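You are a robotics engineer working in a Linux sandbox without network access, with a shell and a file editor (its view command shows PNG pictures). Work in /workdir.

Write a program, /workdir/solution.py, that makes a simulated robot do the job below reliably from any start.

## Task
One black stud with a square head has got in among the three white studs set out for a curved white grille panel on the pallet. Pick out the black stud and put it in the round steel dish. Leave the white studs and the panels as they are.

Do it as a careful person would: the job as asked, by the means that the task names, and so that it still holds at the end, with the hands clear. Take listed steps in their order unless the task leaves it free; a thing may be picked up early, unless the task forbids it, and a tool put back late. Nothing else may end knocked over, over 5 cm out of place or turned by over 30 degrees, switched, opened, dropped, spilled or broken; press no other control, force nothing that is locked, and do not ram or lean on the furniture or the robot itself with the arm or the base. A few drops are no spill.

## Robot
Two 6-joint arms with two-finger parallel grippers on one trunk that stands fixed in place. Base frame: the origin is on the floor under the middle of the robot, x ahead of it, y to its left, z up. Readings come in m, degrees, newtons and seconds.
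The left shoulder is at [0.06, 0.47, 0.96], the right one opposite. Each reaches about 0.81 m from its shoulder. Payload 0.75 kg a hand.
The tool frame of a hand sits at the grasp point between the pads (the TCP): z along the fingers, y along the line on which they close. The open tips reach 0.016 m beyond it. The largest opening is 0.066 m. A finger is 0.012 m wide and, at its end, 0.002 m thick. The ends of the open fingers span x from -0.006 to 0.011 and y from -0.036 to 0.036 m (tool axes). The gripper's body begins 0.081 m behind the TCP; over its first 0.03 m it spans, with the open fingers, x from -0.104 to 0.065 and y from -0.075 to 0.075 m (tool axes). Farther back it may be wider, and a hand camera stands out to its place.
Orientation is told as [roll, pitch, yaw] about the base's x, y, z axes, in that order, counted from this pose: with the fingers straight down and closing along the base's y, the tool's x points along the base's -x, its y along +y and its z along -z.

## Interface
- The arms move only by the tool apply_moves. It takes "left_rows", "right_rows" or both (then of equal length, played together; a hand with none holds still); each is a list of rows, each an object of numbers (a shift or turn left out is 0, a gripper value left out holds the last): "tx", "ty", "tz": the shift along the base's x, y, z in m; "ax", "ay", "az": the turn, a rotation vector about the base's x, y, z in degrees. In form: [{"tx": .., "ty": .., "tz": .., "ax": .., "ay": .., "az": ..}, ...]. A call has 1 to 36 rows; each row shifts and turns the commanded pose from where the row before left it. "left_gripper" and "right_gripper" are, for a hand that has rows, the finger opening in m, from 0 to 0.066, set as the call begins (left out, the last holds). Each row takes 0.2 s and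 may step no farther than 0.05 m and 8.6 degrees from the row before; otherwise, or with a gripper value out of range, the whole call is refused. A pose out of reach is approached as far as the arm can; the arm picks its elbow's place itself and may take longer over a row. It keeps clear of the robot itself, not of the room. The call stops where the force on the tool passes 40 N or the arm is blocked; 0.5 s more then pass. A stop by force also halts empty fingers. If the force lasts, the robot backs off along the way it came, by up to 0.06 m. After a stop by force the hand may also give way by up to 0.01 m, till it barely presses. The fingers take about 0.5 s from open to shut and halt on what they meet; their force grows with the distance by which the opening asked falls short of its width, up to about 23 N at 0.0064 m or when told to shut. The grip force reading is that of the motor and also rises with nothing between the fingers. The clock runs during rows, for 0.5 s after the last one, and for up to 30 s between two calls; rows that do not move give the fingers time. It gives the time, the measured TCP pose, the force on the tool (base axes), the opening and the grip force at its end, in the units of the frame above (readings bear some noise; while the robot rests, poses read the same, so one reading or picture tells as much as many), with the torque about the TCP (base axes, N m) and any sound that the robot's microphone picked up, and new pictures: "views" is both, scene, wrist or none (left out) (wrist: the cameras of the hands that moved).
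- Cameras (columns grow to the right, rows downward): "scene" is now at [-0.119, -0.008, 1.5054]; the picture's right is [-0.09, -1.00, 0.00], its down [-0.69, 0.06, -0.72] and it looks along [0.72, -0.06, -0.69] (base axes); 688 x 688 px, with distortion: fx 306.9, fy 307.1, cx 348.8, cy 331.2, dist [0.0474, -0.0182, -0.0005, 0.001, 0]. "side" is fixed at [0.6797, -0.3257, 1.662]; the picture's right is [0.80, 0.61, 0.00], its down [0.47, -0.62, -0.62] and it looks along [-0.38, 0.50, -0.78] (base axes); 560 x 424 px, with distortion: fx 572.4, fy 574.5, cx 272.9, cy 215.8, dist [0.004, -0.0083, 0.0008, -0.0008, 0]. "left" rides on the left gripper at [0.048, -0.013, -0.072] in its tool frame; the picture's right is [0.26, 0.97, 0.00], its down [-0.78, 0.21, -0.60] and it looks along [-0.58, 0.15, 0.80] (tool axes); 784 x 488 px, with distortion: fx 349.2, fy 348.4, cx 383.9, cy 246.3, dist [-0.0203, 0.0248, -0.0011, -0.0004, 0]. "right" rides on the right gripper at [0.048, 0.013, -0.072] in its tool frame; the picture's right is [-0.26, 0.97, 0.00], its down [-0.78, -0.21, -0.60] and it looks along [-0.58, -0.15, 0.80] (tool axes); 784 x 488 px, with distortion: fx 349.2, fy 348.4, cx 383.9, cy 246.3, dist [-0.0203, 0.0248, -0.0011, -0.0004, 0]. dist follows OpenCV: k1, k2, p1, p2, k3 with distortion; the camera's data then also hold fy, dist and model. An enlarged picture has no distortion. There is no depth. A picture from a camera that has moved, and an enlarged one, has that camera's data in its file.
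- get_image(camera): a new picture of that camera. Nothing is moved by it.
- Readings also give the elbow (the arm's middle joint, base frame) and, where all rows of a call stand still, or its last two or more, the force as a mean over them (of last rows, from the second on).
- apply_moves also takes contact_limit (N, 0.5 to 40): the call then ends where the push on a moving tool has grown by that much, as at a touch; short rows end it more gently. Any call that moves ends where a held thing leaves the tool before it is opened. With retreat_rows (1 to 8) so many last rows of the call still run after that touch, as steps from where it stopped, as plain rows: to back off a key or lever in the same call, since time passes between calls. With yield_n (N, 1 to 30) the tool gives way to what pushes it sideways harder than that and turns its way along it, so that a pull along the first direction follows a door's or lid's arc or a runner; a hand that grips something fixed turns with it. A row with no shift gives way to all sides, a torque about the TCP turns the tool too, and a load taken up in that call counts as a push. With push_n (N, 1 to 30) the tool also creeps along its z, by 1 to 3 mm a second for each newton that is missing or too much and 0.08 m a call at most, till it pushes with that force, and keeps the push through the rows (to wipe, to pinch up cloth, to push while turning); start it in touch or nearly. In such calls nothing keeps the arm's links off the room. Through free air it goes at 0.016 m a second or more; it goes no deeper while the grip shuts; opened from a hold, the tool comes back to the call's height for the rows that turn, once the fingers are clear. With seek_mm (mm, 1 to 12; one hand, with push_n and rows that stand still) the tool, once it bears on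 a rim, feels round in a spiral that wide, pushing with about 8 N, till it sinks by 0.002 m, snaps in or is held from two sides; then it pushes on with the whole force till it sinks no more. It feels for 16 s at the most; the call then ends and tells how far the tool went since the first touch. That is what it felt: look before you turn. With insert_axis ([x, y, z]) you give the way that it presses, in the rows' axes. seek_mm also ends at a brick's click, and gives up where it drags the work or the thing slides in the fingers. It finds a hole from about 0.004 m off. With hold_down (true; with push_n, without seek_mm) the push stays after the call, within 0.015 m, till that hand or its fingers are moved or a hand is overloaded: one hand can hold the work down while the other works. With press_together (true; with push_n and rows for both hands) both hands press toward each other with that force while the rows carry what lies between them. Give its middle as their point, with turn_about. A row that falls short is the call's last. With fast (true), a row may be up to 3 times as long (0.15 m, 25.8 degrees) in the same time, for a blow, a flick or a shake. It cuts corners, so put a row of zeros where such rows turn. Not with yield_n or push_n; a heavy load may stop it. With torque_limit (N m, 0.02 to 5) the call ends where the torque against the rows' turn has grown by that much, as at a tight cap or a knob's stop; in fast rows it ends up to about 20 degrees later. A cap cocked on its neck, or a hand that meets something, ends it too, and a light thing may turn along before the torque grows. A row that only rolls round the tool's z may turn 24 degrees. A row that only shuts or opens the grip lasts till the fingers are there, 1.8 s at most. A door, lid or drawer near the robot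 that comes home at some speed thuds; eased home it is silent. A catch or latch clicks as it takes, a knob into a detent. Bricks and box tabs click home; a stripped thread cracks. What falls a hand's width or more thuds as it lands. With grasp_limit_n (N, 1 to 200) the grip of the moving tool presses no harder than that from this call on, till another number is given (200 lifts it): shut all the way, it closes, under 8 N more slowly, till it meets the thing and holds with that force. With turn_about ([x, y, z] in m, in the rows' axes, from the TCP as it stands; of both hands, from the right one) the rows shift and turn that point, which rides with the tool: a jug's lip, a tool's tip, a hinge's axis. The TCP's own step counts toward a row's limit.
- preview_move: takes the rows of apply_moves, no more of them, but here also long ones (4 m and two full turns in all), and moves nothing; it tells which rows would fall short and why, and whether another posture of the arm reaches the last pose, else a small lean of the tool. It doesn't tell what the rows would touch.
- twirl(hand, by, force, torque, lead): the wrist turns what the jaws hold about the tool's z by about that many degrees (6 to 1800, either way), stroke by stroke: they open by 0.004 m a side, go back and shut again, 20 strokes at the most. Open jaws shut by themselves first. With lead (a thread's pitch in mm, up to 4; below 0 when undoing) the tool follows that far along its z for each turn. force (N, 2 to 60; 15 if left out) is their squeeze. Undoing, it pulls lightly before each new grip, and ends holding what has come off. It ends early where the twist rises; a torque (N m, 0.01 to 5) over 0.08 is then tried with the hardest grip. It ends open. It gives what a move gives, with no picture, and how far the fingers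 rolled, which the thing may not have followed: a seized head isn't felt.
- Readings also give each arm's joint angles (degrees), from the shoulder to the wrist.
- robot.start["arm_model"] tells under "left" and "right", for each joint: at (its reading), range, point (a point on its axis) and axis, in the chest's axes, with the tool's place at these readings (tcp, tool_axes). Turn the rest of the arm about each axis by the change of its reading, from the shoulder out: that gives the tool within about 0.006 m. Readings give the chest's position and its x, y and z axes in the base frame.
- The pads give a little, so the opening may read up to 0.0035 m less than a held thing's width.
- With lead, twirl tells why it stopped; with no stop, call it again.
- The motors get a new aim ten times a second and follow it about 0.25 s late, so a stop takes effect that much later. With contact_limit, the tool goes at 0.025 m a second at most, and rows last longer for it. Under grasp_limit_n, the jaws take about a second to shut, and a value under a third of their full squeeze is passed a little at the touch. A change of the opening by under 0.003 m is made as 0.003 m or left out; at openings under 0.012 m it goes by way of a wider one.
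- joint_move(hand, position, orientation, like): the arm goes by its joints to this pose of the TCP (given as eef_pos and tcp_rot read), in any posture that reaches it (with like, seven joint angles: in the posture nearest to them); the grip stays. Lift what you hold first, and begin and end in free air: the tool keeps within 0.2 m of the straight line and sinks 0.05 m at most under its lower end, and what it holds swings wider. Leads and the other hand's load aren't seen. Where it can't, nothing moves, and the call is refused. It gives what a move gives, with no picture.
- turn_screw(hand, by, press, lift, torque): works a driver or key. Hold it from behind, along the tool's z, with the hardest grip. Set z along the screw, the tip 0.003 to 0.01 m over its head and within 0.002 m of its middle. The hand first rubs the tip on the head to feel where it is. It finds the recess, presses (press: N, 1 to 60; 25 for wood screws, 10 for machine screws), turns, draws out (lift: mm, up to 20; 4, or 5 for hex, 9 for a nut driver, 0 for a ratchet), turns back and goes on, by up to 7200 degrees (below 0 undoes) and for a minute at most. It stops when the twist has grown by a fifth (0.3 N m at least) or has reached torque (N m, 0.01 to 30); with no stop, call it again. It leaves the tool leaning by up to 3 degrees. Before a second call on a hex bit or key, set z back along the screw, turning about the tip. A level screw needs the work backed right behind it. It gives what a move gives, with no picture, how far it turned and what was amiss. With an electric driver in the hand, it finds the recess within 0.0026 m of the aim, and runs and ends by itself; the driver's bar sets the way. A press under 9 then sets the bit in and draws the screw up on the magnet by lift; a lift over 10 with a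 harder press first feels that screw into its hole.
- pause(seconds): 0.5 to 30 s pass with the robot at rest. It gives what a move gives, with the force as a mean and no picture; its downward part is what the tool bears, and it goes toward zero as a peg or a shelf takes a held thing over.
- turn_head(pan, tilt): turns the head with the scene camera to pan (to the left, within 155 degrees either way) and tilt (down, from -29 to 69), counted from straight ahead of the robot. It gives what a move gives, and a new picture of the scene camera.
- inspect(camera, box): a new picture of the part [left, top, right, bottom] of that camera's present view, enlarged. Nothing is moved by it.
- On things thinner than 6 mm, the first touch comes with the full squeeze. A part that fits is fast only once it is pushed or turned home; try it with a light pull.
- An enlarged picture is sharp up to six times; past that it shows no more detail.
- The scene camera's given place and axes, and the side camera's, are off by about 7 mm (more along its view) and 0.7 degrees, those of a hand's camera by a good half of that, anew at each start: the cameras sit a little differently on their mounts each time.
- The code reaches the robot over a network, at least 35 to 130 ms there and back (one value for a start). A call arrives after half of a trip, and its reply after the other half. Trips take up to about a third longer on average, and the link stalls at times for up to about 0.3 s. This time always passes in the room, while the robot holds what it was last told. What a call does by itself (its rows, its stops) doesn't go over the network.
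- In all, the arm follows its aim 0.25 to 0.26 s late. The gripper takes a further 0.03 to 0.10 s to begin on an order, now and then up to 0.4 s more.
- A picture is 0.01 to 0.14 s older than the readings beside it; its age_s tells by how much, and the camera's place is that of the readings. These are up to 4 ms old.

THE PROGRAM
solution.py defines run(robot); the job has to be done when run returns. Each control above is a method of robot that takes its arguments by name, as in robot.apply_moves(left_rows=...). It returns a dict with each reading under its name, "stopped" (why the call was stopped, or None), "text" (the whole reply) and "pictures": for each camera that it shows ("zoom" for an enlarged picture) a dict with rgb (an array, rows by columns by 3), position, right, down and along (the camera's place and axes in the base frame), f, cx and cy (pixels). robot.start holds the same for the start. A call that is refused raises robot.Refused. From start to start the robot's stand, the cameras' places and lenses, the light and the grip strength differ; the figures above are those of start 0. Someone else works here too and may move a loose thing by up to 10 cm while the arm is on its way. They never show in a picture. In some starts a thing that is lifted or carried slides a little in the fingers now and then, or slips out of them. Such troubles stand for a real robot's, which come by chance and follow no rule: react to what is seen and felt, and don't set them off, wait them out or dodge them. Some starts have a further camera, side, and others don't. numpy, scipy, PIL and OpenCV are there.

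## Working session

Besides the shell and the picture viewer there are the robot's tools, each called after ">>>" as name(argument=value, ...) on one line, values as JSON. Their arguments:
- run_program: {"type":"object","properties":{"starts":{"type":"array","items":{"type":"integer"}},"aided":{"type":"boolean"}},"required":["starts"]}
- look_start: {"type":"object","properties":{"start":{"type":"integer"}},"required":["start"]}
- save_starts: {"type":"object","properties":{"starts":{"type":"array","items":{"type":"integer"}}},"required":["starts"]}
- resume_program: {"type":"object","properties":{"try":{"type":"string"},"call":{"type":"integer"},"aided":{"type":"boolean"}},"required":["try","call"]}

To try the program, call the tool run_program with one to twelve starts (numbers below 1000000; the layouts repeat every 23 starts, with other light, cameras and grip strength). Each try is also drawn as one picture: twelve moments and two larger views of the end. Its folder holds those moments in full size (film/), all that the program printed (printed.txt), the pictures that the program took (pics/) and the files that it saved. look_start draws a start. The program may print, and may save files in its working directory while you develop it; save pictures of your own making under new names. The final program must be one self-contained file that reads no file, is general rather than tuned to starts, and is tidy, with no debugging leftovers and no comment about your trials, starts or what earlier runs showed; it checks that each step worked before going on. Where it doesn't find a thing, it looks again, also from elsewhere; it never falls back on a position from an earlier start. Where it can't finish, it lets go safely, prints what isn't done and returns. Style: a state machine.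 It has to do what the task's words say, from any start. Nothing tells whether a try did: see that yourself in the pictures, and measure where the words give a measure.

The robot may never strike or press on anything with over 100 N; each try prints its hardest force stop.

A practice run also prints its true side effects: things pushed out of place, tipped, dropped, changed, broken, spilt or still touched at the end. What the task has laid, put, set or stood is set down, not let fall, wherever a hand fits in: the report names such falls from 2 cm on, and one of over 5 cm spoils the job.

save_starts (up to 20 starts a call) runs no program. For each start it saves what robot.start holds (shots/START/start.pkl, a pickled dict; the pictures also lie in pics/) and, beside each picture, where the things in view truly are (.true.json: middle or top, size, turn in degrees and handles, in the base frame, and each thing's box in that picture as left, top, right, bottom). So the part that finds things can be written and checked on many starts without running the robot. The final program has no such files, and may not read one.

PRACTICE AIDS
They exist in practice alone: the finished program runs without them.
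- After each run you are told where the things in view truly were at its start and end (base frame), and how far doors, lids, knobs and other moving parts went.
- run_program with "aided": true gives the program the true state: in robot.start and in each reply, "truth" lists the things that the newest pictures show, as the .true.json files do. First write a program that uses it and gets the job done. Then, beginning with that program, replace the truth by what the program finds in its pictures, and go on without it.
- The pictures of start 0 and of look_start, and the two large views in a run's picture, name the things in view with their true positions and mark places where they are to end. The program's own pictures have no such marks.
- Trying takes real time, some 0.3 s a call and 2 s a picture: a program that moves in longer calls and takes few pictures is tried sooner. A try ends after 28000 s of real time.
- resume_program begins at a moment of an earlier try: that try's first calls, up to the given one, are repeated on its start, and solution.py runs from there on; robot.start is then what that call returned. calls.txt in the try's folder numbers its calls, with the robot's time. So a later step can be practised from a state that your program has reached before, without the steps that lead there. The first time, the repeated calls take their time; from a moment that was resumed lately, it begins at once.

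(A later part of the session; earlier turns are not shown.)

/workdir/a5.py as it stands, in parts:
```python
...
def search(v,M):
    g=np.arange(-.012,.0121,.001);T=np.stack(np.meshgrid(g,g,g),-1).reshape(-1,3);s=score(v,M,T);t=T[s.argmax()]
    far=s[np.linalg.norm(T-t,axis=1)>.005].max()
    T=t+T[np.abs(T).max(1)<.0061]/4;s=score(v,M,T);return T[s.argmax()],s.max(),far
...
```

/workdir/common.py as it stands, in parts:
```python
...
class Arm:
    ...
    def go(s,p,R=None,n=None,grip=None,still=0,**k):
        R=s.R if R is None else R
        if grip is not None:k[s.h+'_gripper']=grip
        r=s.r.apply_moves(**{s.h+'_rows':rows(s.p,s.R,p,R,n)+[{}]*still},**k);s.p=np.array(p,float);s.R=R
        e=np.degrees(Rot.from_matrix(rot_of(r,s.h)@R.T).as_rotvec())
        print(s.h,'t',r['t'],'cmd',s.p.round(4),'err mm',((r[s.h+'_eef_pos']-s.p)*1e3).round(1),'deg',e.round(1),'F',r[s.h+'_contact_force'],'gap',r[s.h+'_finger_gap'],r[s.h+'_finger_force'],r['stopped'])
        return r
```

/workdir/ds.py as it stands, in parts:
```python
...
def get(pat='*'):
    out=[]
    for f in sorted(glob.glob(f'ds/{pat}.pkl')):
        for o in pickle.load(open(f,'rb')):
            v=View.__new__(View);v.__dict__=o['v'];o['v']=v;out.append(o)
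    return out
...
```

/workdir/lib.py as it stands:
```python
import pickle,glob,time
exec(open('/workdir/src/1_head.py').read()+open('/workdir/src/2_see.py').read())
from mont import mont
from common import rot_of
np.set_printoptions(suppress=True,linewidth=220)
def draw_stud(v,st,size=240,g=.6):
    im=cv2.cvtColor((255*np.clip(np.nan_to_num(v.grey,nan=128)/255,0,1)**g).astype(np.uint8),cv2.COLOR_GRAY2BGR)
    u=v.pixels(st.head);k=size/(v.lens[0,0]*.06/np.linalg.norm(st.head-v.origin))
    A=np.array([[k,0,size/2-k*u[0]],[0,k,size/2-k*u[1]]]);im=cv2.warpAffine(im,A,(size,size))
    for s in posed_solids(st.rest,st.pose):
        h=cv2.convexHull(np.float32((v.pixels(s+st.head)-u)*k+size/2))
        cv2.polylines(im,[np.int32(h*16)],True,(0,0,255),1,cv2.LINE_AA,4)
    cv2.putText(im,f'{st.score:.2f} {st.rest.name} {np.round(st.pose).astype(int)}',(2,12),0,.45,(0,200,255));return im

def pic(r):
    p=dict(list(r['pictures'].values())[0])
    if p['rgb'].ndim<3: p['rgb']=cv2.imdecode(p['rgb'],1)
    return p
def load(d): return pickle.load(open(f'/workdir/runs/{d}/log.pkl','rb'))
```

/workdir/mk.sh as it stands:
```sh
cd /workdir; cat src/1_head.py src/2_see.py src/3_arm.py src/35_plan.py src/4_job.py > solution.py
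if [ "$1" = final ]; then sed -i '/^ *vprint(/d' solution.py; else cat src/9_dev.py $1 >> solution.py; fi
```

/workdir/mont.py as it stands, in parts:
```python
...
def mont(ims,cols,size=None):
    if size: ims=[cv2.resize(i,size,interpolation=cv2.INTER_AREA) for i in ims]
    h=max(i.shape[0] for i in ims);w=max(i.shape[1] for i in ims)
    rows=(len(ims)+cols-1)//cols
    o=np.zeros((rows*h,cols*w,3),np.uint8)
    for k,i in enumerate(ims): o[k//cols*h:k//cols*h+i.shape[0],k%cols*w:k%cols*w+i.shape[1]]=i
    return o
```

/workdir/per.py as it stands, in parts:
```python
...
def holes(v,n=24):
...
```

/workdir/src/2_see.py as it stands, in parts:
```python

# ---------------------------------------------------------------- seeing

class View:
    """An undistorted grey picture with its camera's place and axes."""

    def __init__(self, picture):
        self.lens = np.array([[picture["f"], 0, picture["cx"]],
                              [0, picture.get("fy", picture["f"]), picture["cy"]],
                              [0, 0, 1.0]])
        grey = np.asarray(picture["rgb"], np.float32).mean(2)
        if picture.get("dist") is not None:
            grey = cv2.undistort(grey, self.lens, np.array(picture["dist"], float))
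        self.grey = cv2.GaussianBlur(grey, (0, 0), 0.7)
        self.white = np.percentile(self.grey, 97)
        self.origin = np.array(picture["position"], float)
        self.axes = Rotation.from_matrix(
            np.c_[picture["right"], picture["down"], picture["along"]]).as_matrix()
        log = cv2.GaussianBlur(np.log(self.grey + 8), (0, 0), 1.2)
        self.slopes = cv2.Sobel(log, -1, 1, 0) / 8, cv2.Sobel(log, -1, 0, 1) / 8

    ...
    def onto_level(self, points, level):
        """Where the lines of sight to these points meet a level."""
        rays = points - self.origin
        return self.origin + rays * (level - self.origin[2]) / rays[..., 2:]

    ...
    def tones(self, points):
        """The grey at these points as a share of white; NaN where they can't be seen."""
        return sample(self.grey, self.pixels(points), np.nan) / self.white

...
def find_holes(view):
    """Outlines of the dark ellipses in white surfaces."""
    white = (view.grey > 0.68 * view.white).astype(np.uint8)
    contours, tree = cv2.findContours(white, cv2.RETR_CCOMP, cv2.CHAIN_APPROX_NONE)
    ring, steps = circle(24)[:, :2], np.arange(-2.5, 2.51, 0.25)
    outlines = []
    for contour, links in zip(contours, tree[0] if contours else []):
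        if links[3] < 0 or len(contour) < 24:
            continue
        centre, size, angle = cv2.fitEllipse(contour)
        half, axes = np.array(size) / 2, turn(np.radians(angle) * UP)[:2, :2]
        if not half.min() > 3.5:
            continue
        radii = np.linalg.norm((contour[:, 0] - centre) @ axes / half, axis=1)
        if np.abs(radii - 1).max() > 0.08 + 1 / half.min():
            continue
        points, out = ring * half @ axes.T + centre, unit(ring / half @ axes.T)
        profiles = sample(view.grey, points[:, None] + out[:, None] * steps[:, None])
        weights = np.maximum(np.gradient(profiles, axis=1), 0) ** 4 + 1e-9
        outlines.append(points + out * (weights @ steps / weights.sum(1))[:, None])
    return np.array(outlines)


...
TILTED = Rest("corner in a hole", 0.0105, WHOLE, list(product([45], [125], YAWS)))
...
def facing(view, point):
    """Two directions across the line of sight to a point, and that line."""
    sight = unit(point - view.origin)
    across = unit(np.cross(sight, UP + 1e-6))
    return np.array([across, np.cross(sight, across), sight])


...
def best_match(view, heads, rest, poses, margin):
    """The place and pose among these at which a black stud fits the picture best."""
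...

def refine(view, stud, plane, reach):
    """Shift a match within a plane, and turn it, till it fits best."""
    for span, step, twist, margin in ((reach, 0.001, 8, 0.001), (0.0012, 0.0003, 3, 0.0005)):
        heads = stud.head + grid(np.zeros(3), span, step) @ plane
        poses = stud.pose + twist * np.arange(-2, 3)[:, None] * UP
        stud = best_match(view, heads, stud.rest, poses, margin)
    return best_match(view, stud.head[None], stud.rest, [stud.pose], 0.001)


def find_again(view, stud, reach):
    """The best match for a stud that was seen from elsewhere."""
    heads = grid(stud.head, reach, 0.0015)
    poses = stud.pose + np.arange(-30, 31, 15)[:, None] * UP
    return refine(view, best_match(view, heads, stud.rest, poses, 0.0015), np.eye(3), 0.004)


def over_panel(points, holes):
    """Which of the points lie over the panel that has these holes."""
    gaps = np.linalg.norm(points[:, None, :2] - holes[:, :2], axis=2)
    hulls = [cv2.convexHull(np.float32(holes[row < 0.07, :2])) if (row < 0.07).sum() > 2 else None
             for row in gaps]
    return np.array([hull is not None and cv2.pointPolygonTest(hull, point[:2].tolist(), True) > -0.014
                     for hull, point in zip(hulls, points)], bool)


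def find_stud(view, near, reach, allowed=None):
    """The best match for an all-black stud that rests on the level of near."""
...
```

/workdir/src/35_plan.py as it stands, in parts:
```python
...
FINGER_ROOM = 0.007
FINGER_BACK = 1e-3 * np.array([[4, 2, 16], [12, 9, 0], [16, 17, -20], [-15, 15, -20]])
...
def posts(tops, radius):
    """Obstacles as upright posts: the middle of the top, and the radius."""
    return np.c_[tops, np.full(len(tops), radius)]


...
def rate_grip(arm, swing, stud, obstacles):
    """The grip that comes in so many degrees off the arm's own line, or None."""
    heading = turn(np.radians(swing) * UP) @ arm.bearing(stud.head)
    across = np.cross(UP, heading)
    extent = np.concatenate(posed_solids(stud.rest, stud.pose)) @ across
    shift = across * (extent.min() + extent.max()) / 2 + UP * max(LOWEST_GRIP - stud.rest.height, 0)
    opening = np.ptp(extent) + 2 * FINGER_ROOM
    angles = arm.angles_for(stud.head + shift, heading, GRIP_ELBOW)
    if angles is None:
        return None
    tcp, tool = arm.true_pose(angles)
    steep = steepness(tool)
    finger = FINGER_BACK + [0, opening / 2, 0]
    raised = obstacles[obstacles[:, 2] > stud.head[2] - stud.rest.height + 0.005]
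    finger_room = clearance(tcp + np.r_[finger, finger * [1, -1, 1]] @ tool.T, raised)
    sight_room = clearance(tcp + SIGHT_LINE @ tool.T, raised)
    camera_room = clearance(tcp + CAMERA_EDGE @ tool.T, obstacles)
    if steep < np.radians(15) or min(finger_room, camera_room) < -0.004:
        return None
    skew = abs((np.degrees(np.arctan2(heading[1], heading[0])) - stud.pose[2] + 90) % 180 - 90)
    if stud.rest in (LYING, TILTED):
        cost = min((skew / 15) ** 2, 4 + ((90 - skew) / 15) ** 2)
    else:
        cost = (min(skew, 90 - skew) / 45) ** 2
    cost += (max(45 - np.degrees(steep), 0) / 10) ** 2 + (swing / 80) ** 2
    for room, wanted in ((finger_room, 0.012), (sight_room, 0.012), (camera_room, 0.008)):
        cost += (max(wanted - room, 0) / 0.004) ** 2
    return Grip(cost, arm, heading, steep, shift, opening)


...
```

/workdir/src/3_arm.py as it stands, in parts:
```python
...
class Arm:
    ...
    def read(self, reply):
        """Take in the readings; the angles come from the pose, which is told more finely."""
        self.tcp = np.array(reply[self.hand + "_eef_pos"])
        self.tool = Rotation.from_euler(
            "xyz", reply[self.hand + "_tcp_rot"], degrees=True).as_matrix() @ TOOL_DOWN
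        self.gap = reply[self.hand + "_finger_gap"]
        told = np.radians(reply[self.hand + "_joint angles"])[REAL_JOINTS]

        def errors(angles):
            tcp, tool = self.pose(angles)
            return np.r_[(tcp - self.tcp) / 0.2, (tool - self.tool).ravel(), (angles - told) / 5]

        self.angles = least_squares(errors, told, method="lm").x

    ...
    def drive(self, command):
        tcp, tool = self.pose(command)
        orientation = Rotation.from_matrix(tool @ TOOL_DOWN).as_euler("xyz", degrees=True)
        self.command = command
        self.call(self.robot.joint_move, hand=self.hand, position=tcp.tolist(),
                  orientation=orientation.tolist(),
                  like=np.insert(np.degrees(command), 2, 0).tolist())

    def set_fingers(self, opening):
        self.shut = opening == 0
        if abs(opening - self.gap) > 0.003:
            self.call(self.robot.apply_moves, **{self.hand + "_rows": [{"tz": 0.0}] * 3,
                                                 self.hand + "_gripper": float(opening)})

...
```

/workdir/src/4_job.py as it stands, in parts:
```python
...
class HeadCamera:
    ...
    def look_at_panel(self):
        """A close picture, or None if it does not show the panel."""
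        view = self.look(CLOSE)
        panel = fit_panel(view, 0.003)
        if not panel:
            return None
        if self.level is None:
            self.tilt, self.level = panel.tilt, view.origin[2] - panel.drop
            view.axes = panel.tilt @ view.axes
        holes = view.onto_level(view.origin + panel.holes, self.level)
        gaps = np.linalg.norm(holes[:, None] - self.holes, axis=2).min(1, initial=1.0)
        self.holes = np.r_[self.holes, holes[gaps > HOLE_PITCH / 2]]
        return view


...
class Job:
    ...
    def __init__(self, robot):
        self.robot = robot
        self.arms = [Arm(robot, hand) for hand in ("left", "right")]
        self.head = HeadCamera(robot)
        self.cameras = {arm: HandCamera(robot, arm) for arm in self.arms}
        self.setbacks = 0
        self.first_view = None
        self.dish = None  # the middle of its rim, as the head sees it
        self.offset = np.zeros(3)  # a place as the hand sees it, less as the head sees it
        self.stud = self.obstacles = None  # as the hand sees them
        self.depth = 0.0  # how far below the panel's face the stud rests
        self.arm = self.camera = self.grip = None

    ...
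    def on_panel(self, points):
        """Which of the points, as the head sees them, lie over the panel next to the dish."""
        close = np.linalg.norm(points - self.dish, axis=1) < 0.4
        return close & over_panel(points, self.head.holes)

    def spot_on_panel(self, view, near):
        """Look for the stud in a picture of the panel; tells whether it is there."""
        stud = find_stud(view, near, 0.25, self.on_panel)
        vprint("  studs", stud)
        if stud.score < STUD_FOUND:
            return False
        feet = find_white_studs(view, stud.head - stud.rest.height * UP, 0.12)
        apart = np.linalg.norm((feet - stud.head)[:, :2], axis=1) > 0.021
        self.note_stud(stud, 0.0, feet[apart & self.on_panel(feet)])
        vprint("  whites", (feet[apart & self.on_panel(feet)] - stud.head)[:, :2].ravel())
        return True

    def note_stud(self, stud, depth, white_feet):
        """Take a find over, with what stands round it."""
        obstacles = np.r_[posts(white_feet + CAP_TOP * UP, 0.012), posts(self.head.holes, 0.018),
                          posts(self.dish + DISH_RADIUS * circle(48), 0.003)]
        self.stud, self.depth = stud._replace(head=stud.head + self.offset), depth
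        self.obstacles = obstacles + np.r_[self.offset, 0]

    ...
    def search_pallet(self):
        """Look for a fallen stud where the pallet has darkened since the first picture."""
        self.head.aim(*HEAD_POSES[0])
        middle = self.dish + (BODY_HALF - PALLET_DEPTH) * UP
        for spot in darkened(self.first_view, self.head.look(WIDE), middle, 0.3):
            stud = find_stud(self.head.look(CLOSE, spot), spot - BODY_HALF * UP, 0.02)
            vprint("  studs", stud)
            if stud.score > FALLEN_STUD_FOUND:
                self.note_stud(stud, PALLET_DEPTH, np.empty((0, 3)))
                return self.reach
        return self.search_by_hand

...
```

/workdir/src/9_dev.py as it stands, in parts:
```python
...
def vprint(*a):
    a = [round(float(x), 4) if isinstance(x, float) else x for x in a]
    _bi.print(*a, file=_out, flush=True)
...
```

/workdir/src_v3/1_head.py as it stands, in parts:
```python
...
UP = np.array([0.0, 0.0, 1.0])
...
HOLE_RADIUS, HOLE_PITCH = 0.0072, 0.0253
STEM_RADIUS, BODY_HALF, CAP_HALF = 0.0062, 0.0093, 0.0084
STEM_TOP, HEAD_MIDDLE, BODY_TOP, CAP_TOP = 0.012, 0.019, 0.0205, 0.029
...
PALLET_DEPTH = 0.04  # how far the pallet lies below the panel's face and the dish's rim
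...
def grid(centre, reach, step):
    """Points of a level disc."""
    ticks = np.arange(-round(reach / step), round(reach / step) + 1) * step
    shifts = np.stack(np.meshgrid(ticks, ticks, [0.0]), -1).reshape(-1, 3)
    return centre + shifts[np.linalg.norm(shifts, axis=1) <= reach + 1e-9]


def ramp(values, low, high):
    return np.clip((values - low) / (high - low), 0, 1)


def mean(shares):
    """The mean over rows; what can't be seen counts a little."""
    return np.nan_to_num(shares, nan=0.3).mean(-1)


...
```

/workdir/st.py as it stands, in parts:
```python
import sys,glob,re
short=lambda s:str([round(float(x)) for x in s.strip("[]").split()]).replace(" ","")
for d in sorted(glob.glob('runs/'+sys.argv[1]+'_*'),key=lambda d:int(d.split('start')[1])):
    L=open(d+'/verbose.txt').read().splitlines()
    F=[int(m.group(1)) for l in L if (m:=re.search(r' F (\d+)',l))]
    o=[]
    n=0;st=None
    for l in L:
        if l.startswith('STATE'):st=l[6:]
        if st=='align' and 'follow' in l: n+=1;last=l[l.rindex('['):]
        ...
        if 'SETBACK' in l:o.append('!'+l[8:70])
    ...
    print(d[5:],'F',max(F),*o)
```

View /workdir/m1.png

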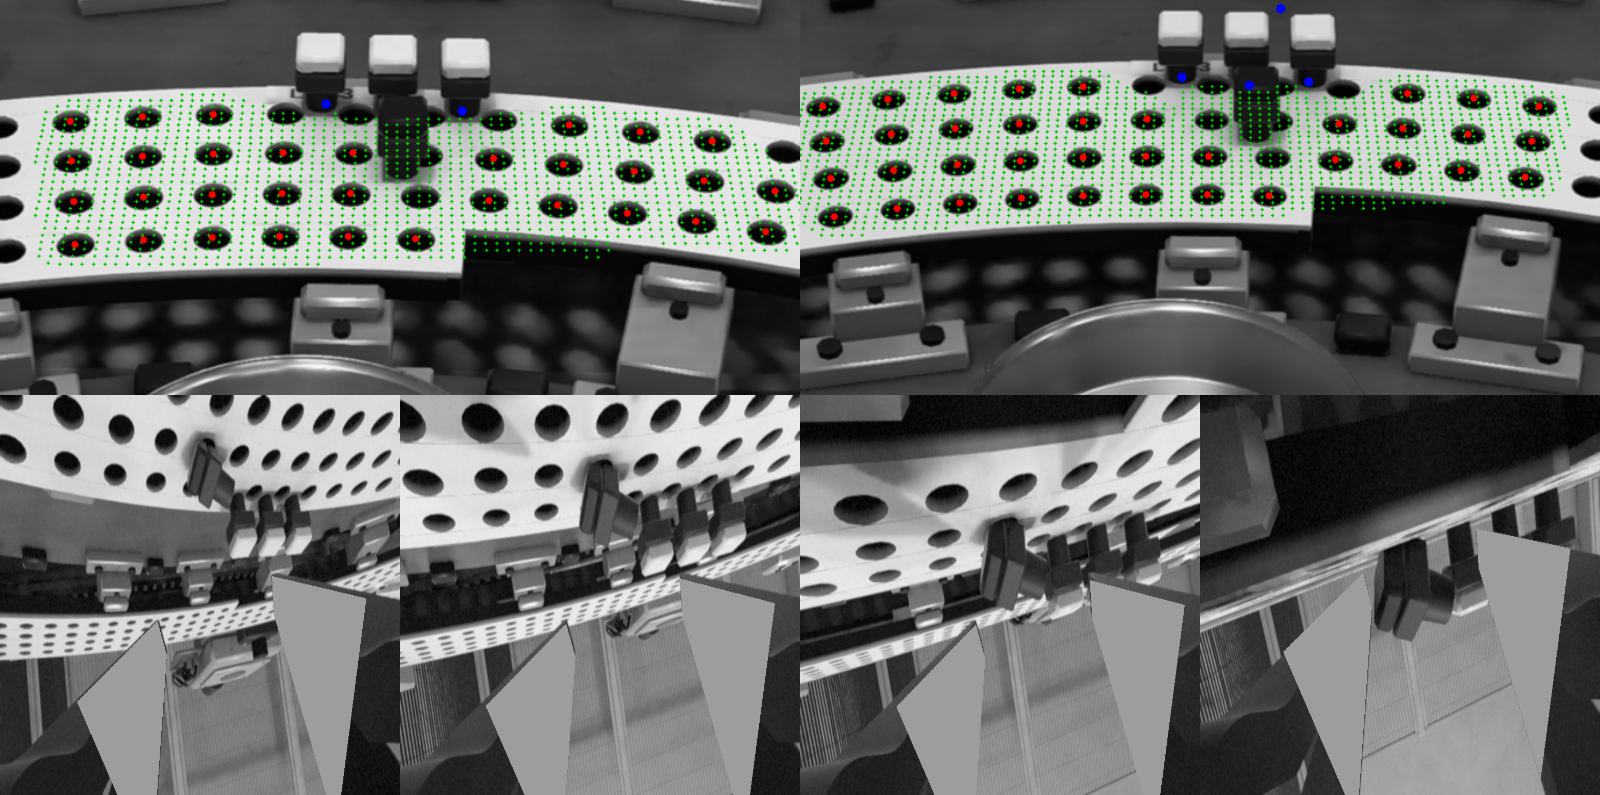

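```bash
cd /workdir && python - <<'EOF'
s=open('src/2_see.py').read()
s=s.replace("holes[row < 0.07, :2])) if (row < 0.07).sum() > 2","holes[row < 0.1, :2])) if (row < 0.1).sum() > 2")
a=s.index('def refine');b=s.index('def find_again')
s=s[:a]+'''def refine(view, stud, plane, reach):
    """Shift a match within a plane, and turn it, till it fits best."""
    for span, step, twist, margin in ((reach, 0.001, 8, 0.001), (0.0012, 0.0003, 3, 0.0005)):
        for axis in np.eye(3)[::-1][:3 if stud.rest is TILTED else 1]:
            heads = stud.head + grid(np.zeros(3), span, step) @ plane
            poses = stud.pose + twist * np.arange(-2, 3)[:, None] * axis
            stud, span = best_match(view, heads, stud.rest, poses, margin), min(span, 0.003)
    return best_match(view, stud.head[None], stud.rest, [stud.pose], 0.001)


'''+s[b:]
open('src/2_see.py','w').write(s)
EOF
cat > t8.py <<'EOF'
from ds import *
import sys
def go(f):
    out=[];st=None;n=0
    for o in get(f[3:-4]):
        if o['tr']['tilt']<20 or o['tr']['centre'][2]>.98: continue
        v=o['v'];near=np.r_[o['tr']['centre'][:2],o['level']]
        if o['kind']=='head':
            if v.lens[0,0]<1500 or n>=NMAX: 
                if n>=NMAX:st=None
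                continue
            st=find_stud(v,near,0.05,lambda p:over_panel(p,o['holes']));n+=1
            out.append([]);
        elif st is None or st.rest is None: continue
        elif o['kind']==0:
            st=find_again(v,st._replace(head=np.r_[st.head[:2],o['level']+st.rest.height]),.035)
        elif o['kind']<3:
            st=refine(v,st._replace(head=np.r_[st.head[:2],o['level']+st.rest.height]),np.eye(3),.012)
        elif o['kind']<5:
            st=refine(v,st,facing(v,st.head),.012)
        else: continue
        if st.rest: out[-1].append((f[3:-4],o['tr']['tilt'],st.score,draw_stud(v,st,190)))
    return out
NMAX=2
if __name__=='__main__':
    R=[r for l in Pool(2).map(go,sorted(glob.glob('ds/015_start16*')+glob.glob('ds/018*')+glob.glob('ds/02*'))) for r in l if len(r)>2]
    ims=[]
    for r in R:
        print(r[0][:2],np.round([x[2] for x in r],2))
    R.sort(key=lambda r:min(x[2] for x in r))
    for r in R[:8]:
        ims+=([x[3] for x in r]+[0*r[0][3]]*5)[:5] if len(r)<6 else [x[3] for x in r[:4]+r[-1:]]
    cv2.imwrite('m1.png',mont(ims,10))
EOF
time python t8.py
```

```text
('015_start16', 122) [0.82 0.63 0.78 0.82 0.68 0.69]
('015_start16', 122) [0.82 0.7  0.85 0.77 0.62 0.63]
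('018_start33', 90) [0.75 0.73 0.74 0.67 0.65 0.69]
('018_start37', 90) [ 0.81  0.8  -2.49]
('018_start37', 86) [0.65 0.73 0.74 0.65 0.59 0.6 ]
('020_start50', 126) [0.85 0.47 0.58]
('020_start50', 126) [0.84 0.54 0.58]
('021_start53', 90) [0.75 0.79 0.74 0.62 0.53]
('021_start54', 90) [0.68 0.66 0.54 0.46 0.61 0.6 ]
('021_start56', 114) [0.75 0.54 0.58 0.35]
('021_start56', 114) [0.83 0.48 0.62 0.47 0.13]
('021_start58', 90) [0.81 0.63 0.61 0.41 0.46]
('021_start58', 90) [0.8  0.72 0.7  0.74 0.56]
('021_start59', 90) [0.83 0.69 0.73 0.66 0.6 ]
('021_start61', 90) [0.77 0.75 0.69 0.73 0.65]
real	0m11.686s
user	0m18.872s
sys	0m0.917s
```

View /workdir/m1.png

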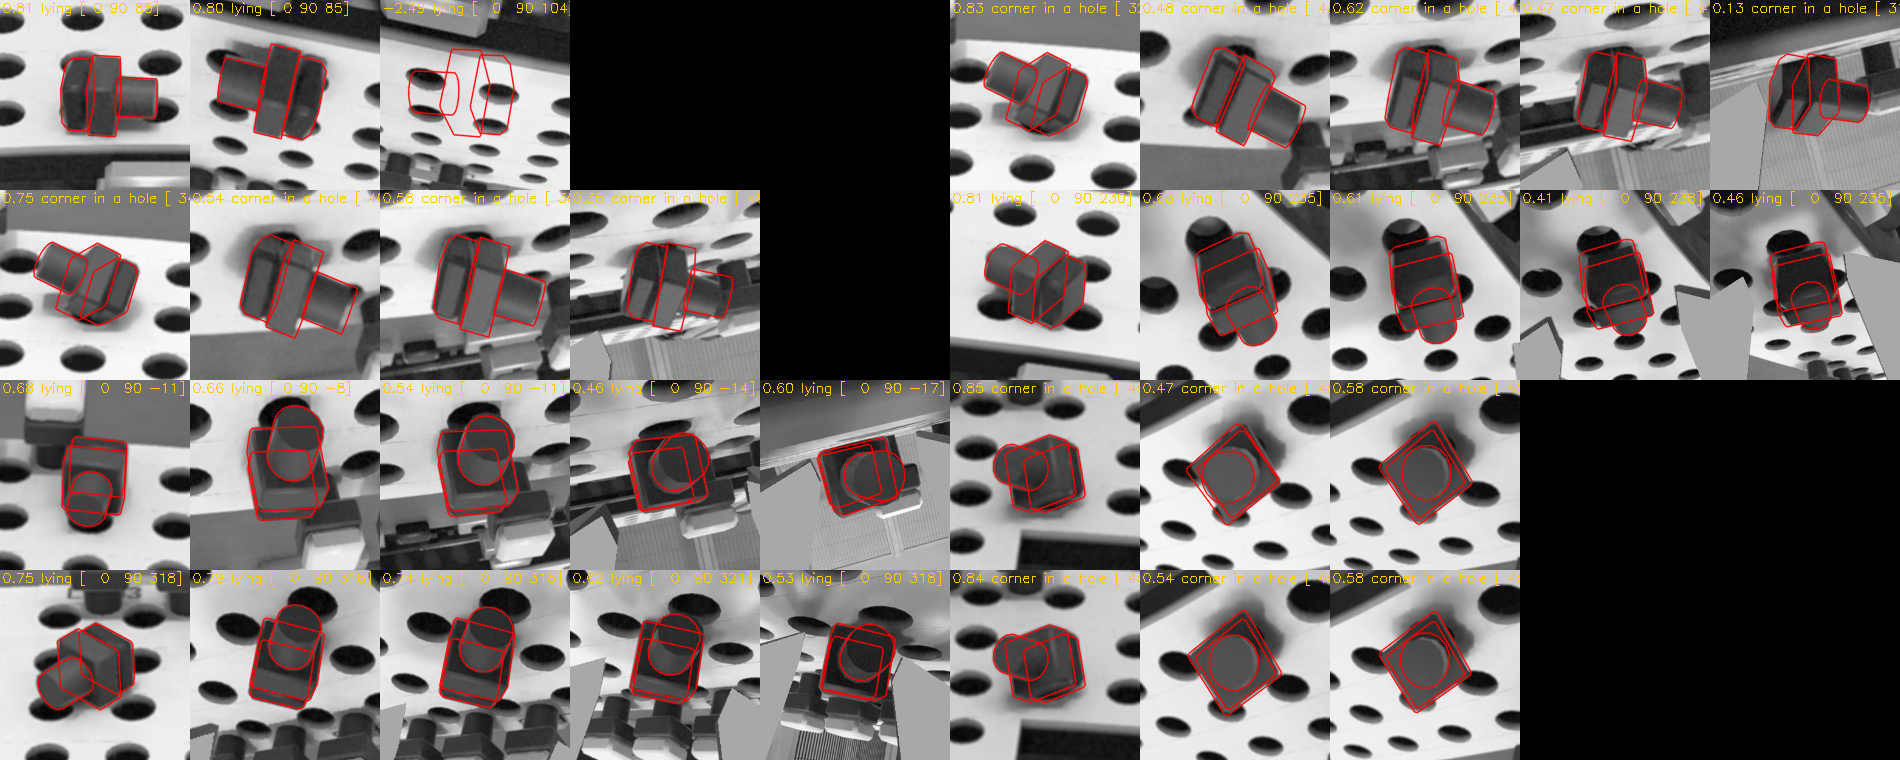

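```bash
cd /workdir && cat > t9.py <<'EOF'
from ds import *
def go(f):
    out=[]
    D=get(f[3:-4])
    for floor in (0,200,235):
        st=None;n=0;o_=[]
        for o in D:
            if o['tr']['centre'][2]>.98: continue
            v=o['v'];v.white=max(v.white,floor);v.w0=getattr(v,'w0',v.white);near=np.r_[o['tr']['centre'][:2],o['level']]
            if o['kind']=='head':
                if v.lens[0,0]<1500: continue
                n+=1
                st=find_stud(v,near,0.04,lambda p:over_panel(p,o['holes'])) if n<7 else None
            elif st is None or st.rest is None: continue
            elif o['kind']==0: st=find_again(v,st._replace(head=np.r_[st.head[:2],o['level']+st.rest.height]),.035)
            elif o['kind']<3: st=refine(v,st._replace(head=np.r_[st.head[:2],o['level']+st.rest.height]),np.eye(3),.012)
            elif o['kind']<5: st=refine(v,st,facing(v,st.head),.012)
            else: continue
            if st and st.rest:o_.append((f[3:-4],o['i'],-1 if o['kind']=='head' else min(o['kind'],3),v.w0,st.score))
        out.append(o_)
    return out
if __name__=='__main__':
    R=Pool(2).map(go,sorted(glob.glob('ds/017*')+glob.glob('ds/021*')+glob.glob('ds/015*')))
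    for k in(-1,0,1,2,3):
        print('kind',k,'white',np.percentile([x[3] for r in R for x in r[0] if x[2]==k],[0,10,50,100]).round())
        for j in range(3):print('   ',np.sort([x[4] for r in R for x in r[j] if x[2]==k])[:12].round(2))
EOF
time python t9.py
```

```text
kind -1 white [167. 194. 223. 252.]
    [0.57 0.63 0.64 0.65 0.65 0.65 0.65 0.65 0.66 0.66 0.66 0.66]
    [0.57 0.63 0.64 0.65 0.65 0.65 0.65 0.65 0.66 0.66 0.66 0.66]
    [0.58 0.63 0.64 0.64 0.65 0.65 0.65 0.65 0.65 0.65 0.66 0.66]
kind 0 white [177. 200. 220. 255.]
    [0.3  0.48 0.49 0.53 0.54 0.56 0.56 0.56 0.57 0.58 0.59 0.59]
    [0.3  0.48 0.49 0.53 0.54 0.56 0.56 0.56 0.57 0.58 0.59 0.59]
    [0.45 0.47 0.52 0.55 0.56 0.56 0.58 0.58 0.59 0.59 0.59 0.6 ]
kind 1 white [172. 206. 223. 255.]
    [-1.75 -1.44 -1.03  0.49  0.51  0.53  0.53  0.54  0.54  0.56  0.58  0.58]
    [-1.75 -1.44 -1.03  0.49  0.51  0.53  0.53  0.54  0.54  0.56  0.58  0.58]
    [-1.69 -1.39 -1.03  0.5   0.53  0.54  0.55  0.55  0.57  0.57  0.57  0.58]
kind 2 white [166. 206. 224. 255.]
    [-0.73  0.35  0.41  0.46  0.47  0.49  0.51  0.55  0.6   0.62  0.62  0.63]
    [-0.73  0.35  0.41  0.46  0.47  0.49  0.51  0.55  0.6   0.62  0.62  0.63]
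    [-0.73  0.37  0.41  0.44  0.5   0.51  0.53  0.57  0.61  0.62  0.62  0.63]
kind 3 white [138. 190. 230. 255.]
    [0.13 0.15 0.3  0.46 0.53 0.56 0.6  0.6  0.61 0.61 0.61 0.62]
    [0.3  0.36 0.46 0.47 0.53 0.56 0.6  0.6  0.6  0.61 0.61 0.62]
    [0.31 0.45 0.53 0.54 0.56 0.56 0.6  0.6  0.61 0.62 0.62 0.63]
real	2m10.493s
user	3m52.176s
sys	0m3.341s
```

```bash
cd /workdir && python - <<'EOF'
s=open('src/2_see.py').read()
s=s.replace("        self.white = np.percentile(self.grey, 97)\n","")
s=s.replace("np.nan) / self.white","np.nan) / WHITE")
s=s.replace("0.68 * view.white","0.68 * np.percentile(view.grey, 97)")
s=s.replace('''# ---------------------------------------------------------------- seeing

''','''# ---------------------------------------------------------------- seeing

WHITE = 240  # the grey of a white surface in full light


''')
open('src/2_see.py','w').write(s)
h=open('src/1_head.py').read()
h=h.replace('''def ramp(''','''def merged(known, new, spacing):
    """The known points, and those of the new ones that lie apart from them."""
    gaps = np.linalg.norm(new[:, None] - known, axis=2).min(1, initial=np.inf)
    return np.r_[known, new[gaps > spacing]]


def ramp(''')
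open('src/1_head.py','w').write(h)
j=open('src/4_job.py').read()
j=j.replace('''        holes = view.onto_level(view.origin + panel.holes, self.level)
        gaps = np.linalg.norm(holes[:, None] - self.holes, axis=2).min(1, initial=1.0)
        self.holes = np.r_[self.holes, holes[gaps > HOLE_PITCH / 2]]
''','''        holes = view.onto_level(view.origin + panel.holes, self.level)
        self.holes = merged(self.holes, holes, HOLE_PITCH / 2)
''')
j=j.replace('''        self.note_stud(stud, 0.0, feet[apart & self.on_panel(feet)])
        vprint("  whites", (feet[apart & self.on_panel(feet)] - stud.head)[:, :2].ravel())
''','''        self.white_feet = merged(self.white_feet, feet[apart & self.on_panel(feet)], BODY_HALF)
        vprint("  whites", (self.white_feet - stud.head)[:, :2].ravel())
        self.note_stud(stud, 0.0)
''')
j=j.replace("def note_stud(self, stud, depth, white_feet):","def note_stud(self, stud, depth):")
j=j.replace('''        obstacles = np.r_[posts(white_feet + CAP_TOP * UP, 0.012), posts(self.head.holes, 0.018),
''','''        obstacles = np.r_[posts(self.white_feet + CAP_TOP * UP, 0.012),
                          posts(self.head.holes, 0.018),
''')
j=j.replace("self.note_stud(stud, PALLET_DEPTH, np.empty((0, 3)))","self.note_stud(stud, PALLET_DEPTH)")
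j=j.replace('''        self.offset = np.zeros(3)  #''','''        self.white_feet = np.empty((0, 3))  # where the head has seen white studs
        self.offset = np.zeros(3)  #''')
open('src/4_job.py','w').write(j)
p=open('src/35_plan.py').read()
p=p.replace("    finger = FINGER_BACK + [0, opening / 2, 0]\n","    finger = np.concatenate([FINGER_BACK + [0, opening / 2 - way, 0] for way in (0, FINGER_ROOM)])\n")
open('src/35_plan.py','w').write(p)
EOF
sh mk.sh; cat > f.sh <<'EOF'
grep -E 'studs <0.[3-9]|sight .*<|plan|SETB|follow|truth|whites|HARN|stopped' runs/$1_start$2/verbose.txt | sed "s/, ('steel.*//; s/stopped.*/STOP/" | cut -c1-120 | uniq
EOF
```

```text
(no output)
```

>>> run_program(starts=[57,58,53,59,62,63,64,65,66,67,68,69], aided=true)

```text
start 57: the program ran to its end; ended at 54 s after 47 calls; force stops 0; side effects: none; picture: runs/022_start57/film.png
truly, at the start (base frame, m): grille stud middle [0.663, -0.003, 0.974], turned -90.0 degrees; steel parts dish middle [0.48, 0.03, 0.941], turned -90.0 degrees; left-hand grille panel middle [0.608, 0.029, 0.953], turned -90.0 degrees
truly, at the end (base frame, m): grille stud middle [0.488, 0.03, 0.943], turned -38.0 degrees; steel parts dish middle [0.48, 0.03, 0.941], turned -90.0 degrees
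Done: the black stud is in the dish.

start 58: the program ran to its end; ended at 50 s after 46 calls; force stops 0; side effects: none; picture: runs/022_start58/film.png
truly, at the start (base frame, m): grille stud middle [0.613, -0.003, 0.974], turned -90.0 degrees; steel parts dish middle [0.43, 0.03, 0.941], turned -90.0 degrees; left-hand grille panel middle [0.558, 0.029, 0.953], turned -90.0 degrees; grille stud middle [0.651, -0.027, 0.974], turned -90.0 degrees; grille stud middle [0.653, 0.001, 0.974], turned -90.0 degrees; grille stud middle [0.654, 0.029, 0.974], turned -90.0 degrees
truly, at the end (base frame, m): grille stud middle [0.443, 0.023, 0.943], turned -154.0 degrees; steel parts dish middle [0.43, 0.03, 0.941], turned -90.0 degrees
Done: the black stud is in the dish.

start 53: the program ran to its end; ended at 52 s after 47 calls; force stops 0; side effects: none; picture: runs/022_start53/film.png
truly, at the start (base frame, m): grille stud middle [0.663, 0.047, 0.974], turned -90.0 degrees; steel parts dish middle [0.48, 0.08, 0.941], turned -90.0 degrees; left-hand grille panel middle [0.608, 0.079, 0.953], turned -90.0 degrees
truly, at the end (base frame, m): grille stud middle [0.491, 0.082, 0.943], turned -132.0 degrees; steel parts dish middle [0.48, 0.08, 0.941], turned -90.0 degrees
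Done: the black stud is in the dish.

start 59: the program ran to its end; ended at 54 s after 45 calls; force stops 0; side effects: none; picture: runs/022_start59/film.png
truly, at the start (base frame, m): grille stud middle [0.663, 0.047, 0.974], turned -90.0 degrees; steel parts dish middle [0.48, 0.08, 0.941], turned -90.0 degrees; left-hand grille panel middle [0.608, 0.079, 0.953], turned -90.0 degrees
truly, at the end (base frame, m): grille stud middle [0.494, 0.085, 0.943], turned -129.0 degrees; steel parts dish middle [0.48, 0.08, 0.941], turned -90.0 degrees
Done: the black stud is in the dish.

start 62: the program ran to its end; ended at 53 s after 48 calls; force stops 0; side effects: none; picture: runs/022_start62/film.png
truly, at the start (base frame, m): grille stud middle [0.663, 0.047, 0.974], turned -90.0 degrees; steel parts dish middle [0.48, 0.08, 0.941], turned -90.0 degrees; left-hand grille panel middle [0.608, 0.079, 0.953], turned -90.0 degrees
truly, at the end (base frame, m): grille stud middle [0.479, 0.08, 0.943], turned -125.0 degrees; steel parts dish middle [0.48, 0.08, 0.941], turned -90.0 degrees
Done: the black stud is in the dish.

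start 63: the program ran to its end; ended at 51 s after 44 calls; force stops 0; side effects: none; picture: runs/022_start63/film.png
truly, at the start (base frame, m): grille stud middle [0.663, -0.003, 0.974], turned -90.0 degrees; steel parts dish middle [0.48, 0.03, 0.941], turned -90.0 degrees; left-hand grille panel middle [0.608, 0.029, 0.953], turned -90.0 degrees
truly, at the end (base frame, m): grille stud middle [0.493, 0.028, 0.943], turned -132.0 degrees; steel parts dish middle [0.48, 0.03, 0.941], turned -90.0 degrees
Done: the black stud is in the dish.

start 64: the program ran to its end; ended at 53 s after 46 calls; force stops 0; side effects: none; picture: runs/022_start64/film.png
truly, at the start (base frame, m): grille stud middle [0.663, -0.003, 0.974], turned -90.0 degrees; steel parts dish middle [0.48, 0.03, 0.941], turned -90.0 degrees; left-hand grille panel middle [0.608, 0.029, 0.953], turned -90.0 degrees
truly, at the end (base frame, m): grille stud middle [0.488, 0.03, 0.943], turned -116.0 degrees; steel parts dish middle [0.48, 0.03, 0.941], turned -90.0 degrees
Done: the black stud is in the dish.

start 65: the program ran to its end; ended at 53 s after 46 calls; force stops 0; side effects: none; picture: runs/022_start65/film.png
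truly, at the start (base frame, m): grille stud middle [0.663, -0.003, 0.974], turned -90.0 degrees; steel parts dish middle [0.48, 0.03, 0.941], turned -90.0 degrees; left-hand grille panel middle [0.608, 0.029, 0.953], turned -90.0 degrees
truly, at the end (base frame, m): grille stud middle [0.491, 0.032, 0.943], turned -52.0 degrees; steel parts dish middle [0.48, 0.03, 0.941], turned -90.0 degrees
Done: the black stud is in the dish.

start 66: the program ran to its end; ended at 50 s after 44 calls; force stops 0; side effects: none; picture: runs/022_start66/film.png
truly, at the start (base frame, m): grille stud middle [0.663, -0.003, 0.974], turned -90.0 degrees; steel parts dish middle [0.48, 0.03, 0.941], turned -90.0 degrees; left-hand grille panel middle [0.608, 0.029, 0.953], turned -90.0 degrees
truly, at the end (base frame, m): grille stud middle [0.502, 0.052, 0.943], turned -53.0 degrees; steel parts dish middle [0.48, 0.03, 0.941], turned -90.0 degrees
Done: the black stud is in the dish.

start 67: the program ran to its end; ended at 50 s after 44 calls; force stops 0; side effects: none; picture: runs/022_start67/film.png
truly, at the start (base frame, m): grille stud middle [0.663, -0.003, 0.974], turned -90.0 degrees; steel parts dish middle [0.48, 0.03, 0.941], turned -90.0 degrees; left-hand grille panel middle [0.608, 0.029, 0.953], turned -90.0 degrees
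truly, at the end (base frame, m): grille stud middle [0.492, 0.032, 0.943], turned -49.0 degrees; steel parts dish middle [0.48, 0.03, 0.941], turned -90.0 degrees
Done: the black stud is in the dish.

start 68: the program ran to its end; ended at 52 s after 45 calls; force stops 0; side effects: none; picture: runs/022_start68/film.png
truly, at the start (base frame, m): grille stud middle [0.663, -0.003, 0.974], turned -90.0 degrees; steel parts dish middle [0.48, 0.03, 0.941], turned -90.0 degrees; left-hand grille panel middle [0.608, 0.029, 0.953], turned -90.0 degrees
truly, at the end (base frame, m): grille stud middle [0.485, 0.035, 0.943], turned -42.0 degrees; steel parts dish middle [0.48, 0.03, 0.941], turned -90.0 degrees
Done: the black stud is in the dish.

start 69: the program ran to its end; ended at 84 s after 74 calls; force stops 2, the hardest at 40 N; side effects: none; picture: runs/022_start69/film.png
truly, at the start (base frame, m): grille stud middle [0.613, -0.003, 0.974], turned -90.0 degrees; steel parts dish middle [0.43, 0.03, 0.941], turned -90.0 degrees; left-hand grille panel middle [0.558, 0.029, 0.953], turned -90.0 degrees; grille stud middle [0.654, 0.029, 0.974], turned -90.0 degrees; grille stud middle [0.653, 0.001, 0.974], turned -90.0 degrees; grille stud middle [0.651, -0.027, 0.974], turned -90.0 degrees
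truly, at the end (base frame, m): grille stud middle [0.413, 0.01, 0.943], turned -142.0 degrees; steel parts dish middle [0.43, 0.03, 0.941], turned -90.0 degrees
Setback in lift: the fingers hold nothing
Done: the black stud is in the dish.
```

```bash
cd /workdir && sed -n '/STATE take/,/STATE survey/p' runs/022_start69/verbose.txt | sed "s/, ('steel.*//; s/stopped.*/STOP/" | cut -c1-130 | head -14; sh f.sh 022 69 | sed -n '/SETB/,$p' | head -12; python st.py 022; grep -h whites runs/022*/verbose.txt | cut -c1-90 | head -8
```

```text
STATE take
    23 apply l t 26.6 [0.6068, -0.0043, 0.9949] [43.5, 54.2, 0.0, 28.4, -12.2, 49.7, 16.4] F 34 gap 0.0245 
      truth [('grille', [0.614, -0.003, 0.976], 2, -92.0)
STATE lift
    24 joint l t 27.7 [0.6069, -0.0042, 1.0177] [43.5, 53.0, 0.0, 27.3, -12.3, 49.9, 16.5] F 10 gap 0.0245 STOP
      truth [('grille', [0.614, -0.003, 0.999], 3, -92.0)
    25 joint l t 28.6 [0.6067, -0.0041, 1.0166] [43.5, 52.9, 0.0, 27.7, -12.4, 49.7, 16.5] F 12 gap 0.0 
      truth [('grille', [0.619, 0.049, 0.969], 90, -89.0)
SETBACK lift: the fingers hold nothing
STATE recover
STATE clear_view
    26 apply l t 29.5 [0.6072, -0.0041, 1.0184] [43.5, 52.5, 0.0, 28.3, -12.5, 49.1, 16.6] F 7 gap 0.034 STOP
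    27 apply l t 30.7 [0.6071, -0.004, 1.016] [43.5, 52.6, 0.0, 28.6, -12.5, 48.9, 16.7] F 6 gap 0.0389 
    28 joint l t 31.7 [0.5977, 0.0037, 1.1227] [43.6, 45.3, 0.0, 26.6, -12.5, 48.9, 16.7] F 7 gap 0.0389 
SETBACK lift: the fingers hold nothing
    26 apply l t 29.5 [0.6072, -0.0041, 1.0184] [43.5, 52.5, 0.0, 28.3, -12.5, 49.1, 16.6] F 7 gap 0.034 STOP
  studs <0.76 [0.6303 0.0596 0.9418] lying [ 0. 90. 50.]>
  whites [ 0.0284 -0.0796  0.0314 -0.0241  0.03   -0.051 ]
  plan right 4.0258 42.8709 29.5751 0.0335
  sight <0.76 [0.6169 0.0531 0.979 ] lying [ 0. 90. 50.]>
  plan right 4.0984 43.2094 29.4274 0.0335
  follow <0.72 [0.6173 0.0521 0.9767] lying [ 0. 90. 50.]> [16.4461 -2.1461 58.5145]
  follow <0.51 [0.6204 0.0534 0.9752] lying [ 0. 90. 53.]> [ 2.4463 -4.1545 28.2436]
  follow <0.70 [0.6212 0.0524 0.9752] lying [ 0. 90. 53.]> [-0.0009 -1.8042  0.2205]
      truth [('grille', [0.618, 0.049, 0.97], 92, 79.0)
      truth [('grille', [0.618, 0.049, 1.013], 89, 175.0)
022_start53 F 35 in0.81 l-25 al1[-2,2,-1] g0.0172 sd0.59 sd0.57 sd0.50 in0.16
022_start57 F 34 in0.82 r28 al1[-2,-1,-1] g0.018 sd0.61 sd0.54 sd0.45 in0.14
022_start58 F 36 in0.78 l-21 al1[-1,0,-1] g0.015 sd0.57 sd0.60 sd0.51 in0.17
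022_start59 F 33 in0.75 l-25 al1[0,0,0] g0.018 sd0.56 sd0.56 sd0.49 in0.22
022_start62 F 32 in0.83 l-26 al1[1,1,1] g0.0181 sd0.54 sd0.52 sd0.53 in0.27
022_start63 F 23 in0.72 l-38 al1[2,0,1] g0.0253 sd0.58 sd0.53 sd0.54 in0.23
022_start64 F 35 in0.83 l-38 al1[0,2,0] g0.025 sd0.57 sd0.55 sd0.52 in0.21
022_start65 F 34 in0.77 r28 al1[1,-1,1] g0.0242 sd0.60 sd0.52 sd0.46 in0.25
022_start66 F 33 in0.89 r37 al1[-1,1,0] g0.025 sd0.61 sd0.57 sd0.52 in0.15
022_start67 F 26 in0.81 r27 al1[0,-2,0] g0.0181 sd0.60 sd0.49 sd0.44 in0.25
022_start68 F 33 in0.88 r28 al1[3,-1,2] g0.0239 sd0.60 sd0.50 sd0.47 in0.19
022_start69 F 34 in0.93 l-31 al1[2,-1,3] g0.0245 !lift: the fingers hold nothing in0.93 r43 al1[0,-2,0] g0.0179 sd0.59 sd0.54 sd0.51 in0.20
  whites [ 0.036  -0.0225  0.039   0.033 ]
  whites [ 0.039   0.0315  0.0375 -0.0225]
  whites [ 0.036  -0.0225  0.039   0.0315  0.0345  0.003 ]
  whites [ 0.036  -0.0225  0.039   0.033 ]
  whites [ 0.036  -0.0225  0.039   0.033 ]
  whites [ 0.036  -0.0225  0.039   0.0315]
  whites [ 0.039   0.033   0.036  -0.0225]
  whites [ 0.045   0.0315  0.0375 -0.0225  0.0345  0.003 ]
```

```bash
cd /workdir && cat > t10.py <<'EOF'
from lib import *
for d in sorted(glob.glob('runs/01[0-9]_*')+glob.glob('runs/02*')):
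    try:L=load(d[5:])
    except Exception: continue
    shut=False;M=[]
    for n,a,r in L:
        h=a.get('hand') or next((h for h in('left','right') if h+'_rows' in a),None)
        if not h or n=='preview_move':continue
        if a.get(h+'_gripper') is not None:shut=a[h+'_gripper']==0
        M.append((n,shut,r[h+'_finger_gap'],r[h+'_finger_force'],bool(r['stopped']),r['t'],r['text']))
    if d.endswith('020_start39'):continue
    for i,m in enumerate(M):
        if m[1] and m[4] and m[0]=='joint_move' and M[i-1][2]>.008 and i+1<len(M):
            print(d[5:],M[i-1][0][:5],[(x[2],x[3]) for x in M[i-1:i+2]],round(m[5]-M[i-1][5],1))
L=load('022_start69')
for k in (23,24):print(L[k][2]['text'][:420].replace('\n',' | '))
EOF
python t10.py
```

```text
Traceback (most recent call last):
  File "/workdir/t10.py", line 6, in <module>
    for n,a,r in L:
        ^^^^^
ValueError: too many values to unpack (expected 3)
```

```bash
cd /workdir && sed -i 's/    for n,a,r in L:/    for n,a,r in (x[:3] for x in L):/' t10.py && python t10.py
```

```text
Traceback (most recent call last):
  File "/workdir/t10.py", line 7, in <module>
    h=a.get('hand') or next((h for h in('left','right') if h+'_rows' in a),None)
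      ^^^^^
AttributeError: 'tuple' object has no attribute 'get'
```

```bash
cd /workdir && sed -i 's/^    shut=False;M=\[\]/    if len(L[0])!=3:continue\n    shut=False;M=[]/' t10.py && python t10.py
```

```text
015_start16 apply [(0.0177, 32.5), (0.0189, 0.4), (0.0, 25.9)] 1.2
015_start19 apply [(0.0252, 32.8), (0.0252, 33.7), (0.0252, 32.8)] 1.1
015_start20 apply [(0.0239, 31.9), (0.0239, 32.4), (0.0239, 31.8)] 1.1
015_start20 joint [(0.0239, 32.4), (0.0239, 31.8), (0.0239, 31.5)] 1.2
015_start21 apply [(0.0248, 33.0), (0.0248, 33.2), (0.0248, 33.0)] 1.1
015_start6 apply [(0.018, 32.8), (0.018, 32.7), (0.018, 33.4)] 1.1
017_start21 joint [(0.0252, 32.8), (0.0252, 33.2), (0.0252, 32.5)] 1.3
017_start30 apply [(0.0182, 33.1), (0.0182, 33.4), (0.0182, 33.2)] 0.9
018_start30 joint [(0.018, 32.9), (0.018, 32.7), (0.018, 33.1)] 1.3
021_start53 joint [(0.0179, 23.2), (0.0179, 22.9), (0.0179, 22.8)] 1.0
021_start55 joint [(0.0176, 32.6), (0.0176, 32.6), (0.0176, 33.1)] 1.2
021_start55 apply [(0.018, 32.6), (0.0176, 33.1), (0.0176, 32.5)] 1.2
022_start69 apply [(0.0245, 33.5), (0.0245, 33.1), (0.0, 26.0)] 1.1
t: 27.7 | left_eef_pos: [0.6069, -0.0042, 1.0177] | left_tcp_rot: [-1.2, -51.1, -29.9] | left_contact_force: [5.0, -4.8, 6.9] | left_wrist_torque: [0.19, 0.1, 0.08] | left_finger_gap: 0.0245 | left_finger_force: 33.1 | left_joint angles: [43.5, 53.0, 0.0, 27.3, -12.3, 49.9, 16.5] | left_elbow: [0.26, 0.28, 1.093] | right_eef_pos: [0.3598, -0.4168, 1.3836] | right_tcp_rot: [0.1, -47.6, 10.0] | right_contact_force: [-1.8, -0.8, -6.9] | right_
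t: 28.6 | left_eef_pos: [0.6067, -0.0041, 1.0166] | left_tcp_rot: [-1.0, -51.0, -30.1] | left_contact_force: [7.4, -6.2, -6.8] | left_wrist_torque: [-0.2, -0.14, -0.1] | left_finger_gap: 0.0 | left_finger_force: 26.0 | left_joint angles: [43.5, 52.9, 0.0, 27.7, -12.4, 49.7, 16.5] | left_elbow: [0.2599, 0.281, 1.093] | right_eef_pos: [0.3581, -0.4171, 1.3839] | right_tcp_rot: [0.1, -47.5, 10.0] | right_contact_force: [-4.0, 0.1, -13.9] | rig
```

```bash
cd /workdir && cat > t11.py <<'EOF'
import re,glob,numpy as np
np.set_printoptions(precision=1,suppress=True,linewidth=200)
E=[];P=[];Z=[]
for d in sorted(glob.glob('runs/01[789]_*')+glob.glob('runs/02*')):
    T=open(d+'/verbose.txt').read()
    a=re.search(r'studs <\S+ \[(.*?)\]',T);b=re.search(r'sight <\S+ \[(.*?)\]',T)
    if a and b and 'search_by_hand' not in T[:b.start()]:E.append(np.array(b[1].split(),float)-np.array(a[1].split(),float))
    if 'STATE lower' in T:
        seg=T[T.rindex('STATE lower'):];seg=seg[:seg.index('STATE',8)]
        t=re.findall(r"grille', \[(.*?)\], (\d+).*?steel ', \[(.*?)\]",seg)
        if t:P.append(np.array(eval(t[-1][0]))-np.array(eval(t[-1][2])));Z.append(len(re.findall('joint',seg)))
E=np.array(E)*1e3;P=np.array(P)*1e3
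print('head err',len(E),E.mean(0),E.std(0),np.abs(E).max(0),np.sort(np.hypot(*E.T[:2]))[-5:])
print('place',len(P),P.mean(0),P.std(0),P.min(0),P.max(0),np.sort(np.hypot(*P.T[:2]))[-5:],np.bincount(Z))
EOF
python t11.py
```

```text
head err 52 [2.6 0.2 0.9] [ 9.3  7.5 11. ] [22.3 19.5 33.2] [19.2 19.6 20.5 23.8 28.1]
place 36 [0.6 0.3 7.6] [4.8 5.1 2.7] [-11. -10.   3.] [11.  9. 17.] [ 9.2 11.7 12.  13.6 14.9] [ 0  0  0  0  0  0  1 11  6 11  5  2]
```

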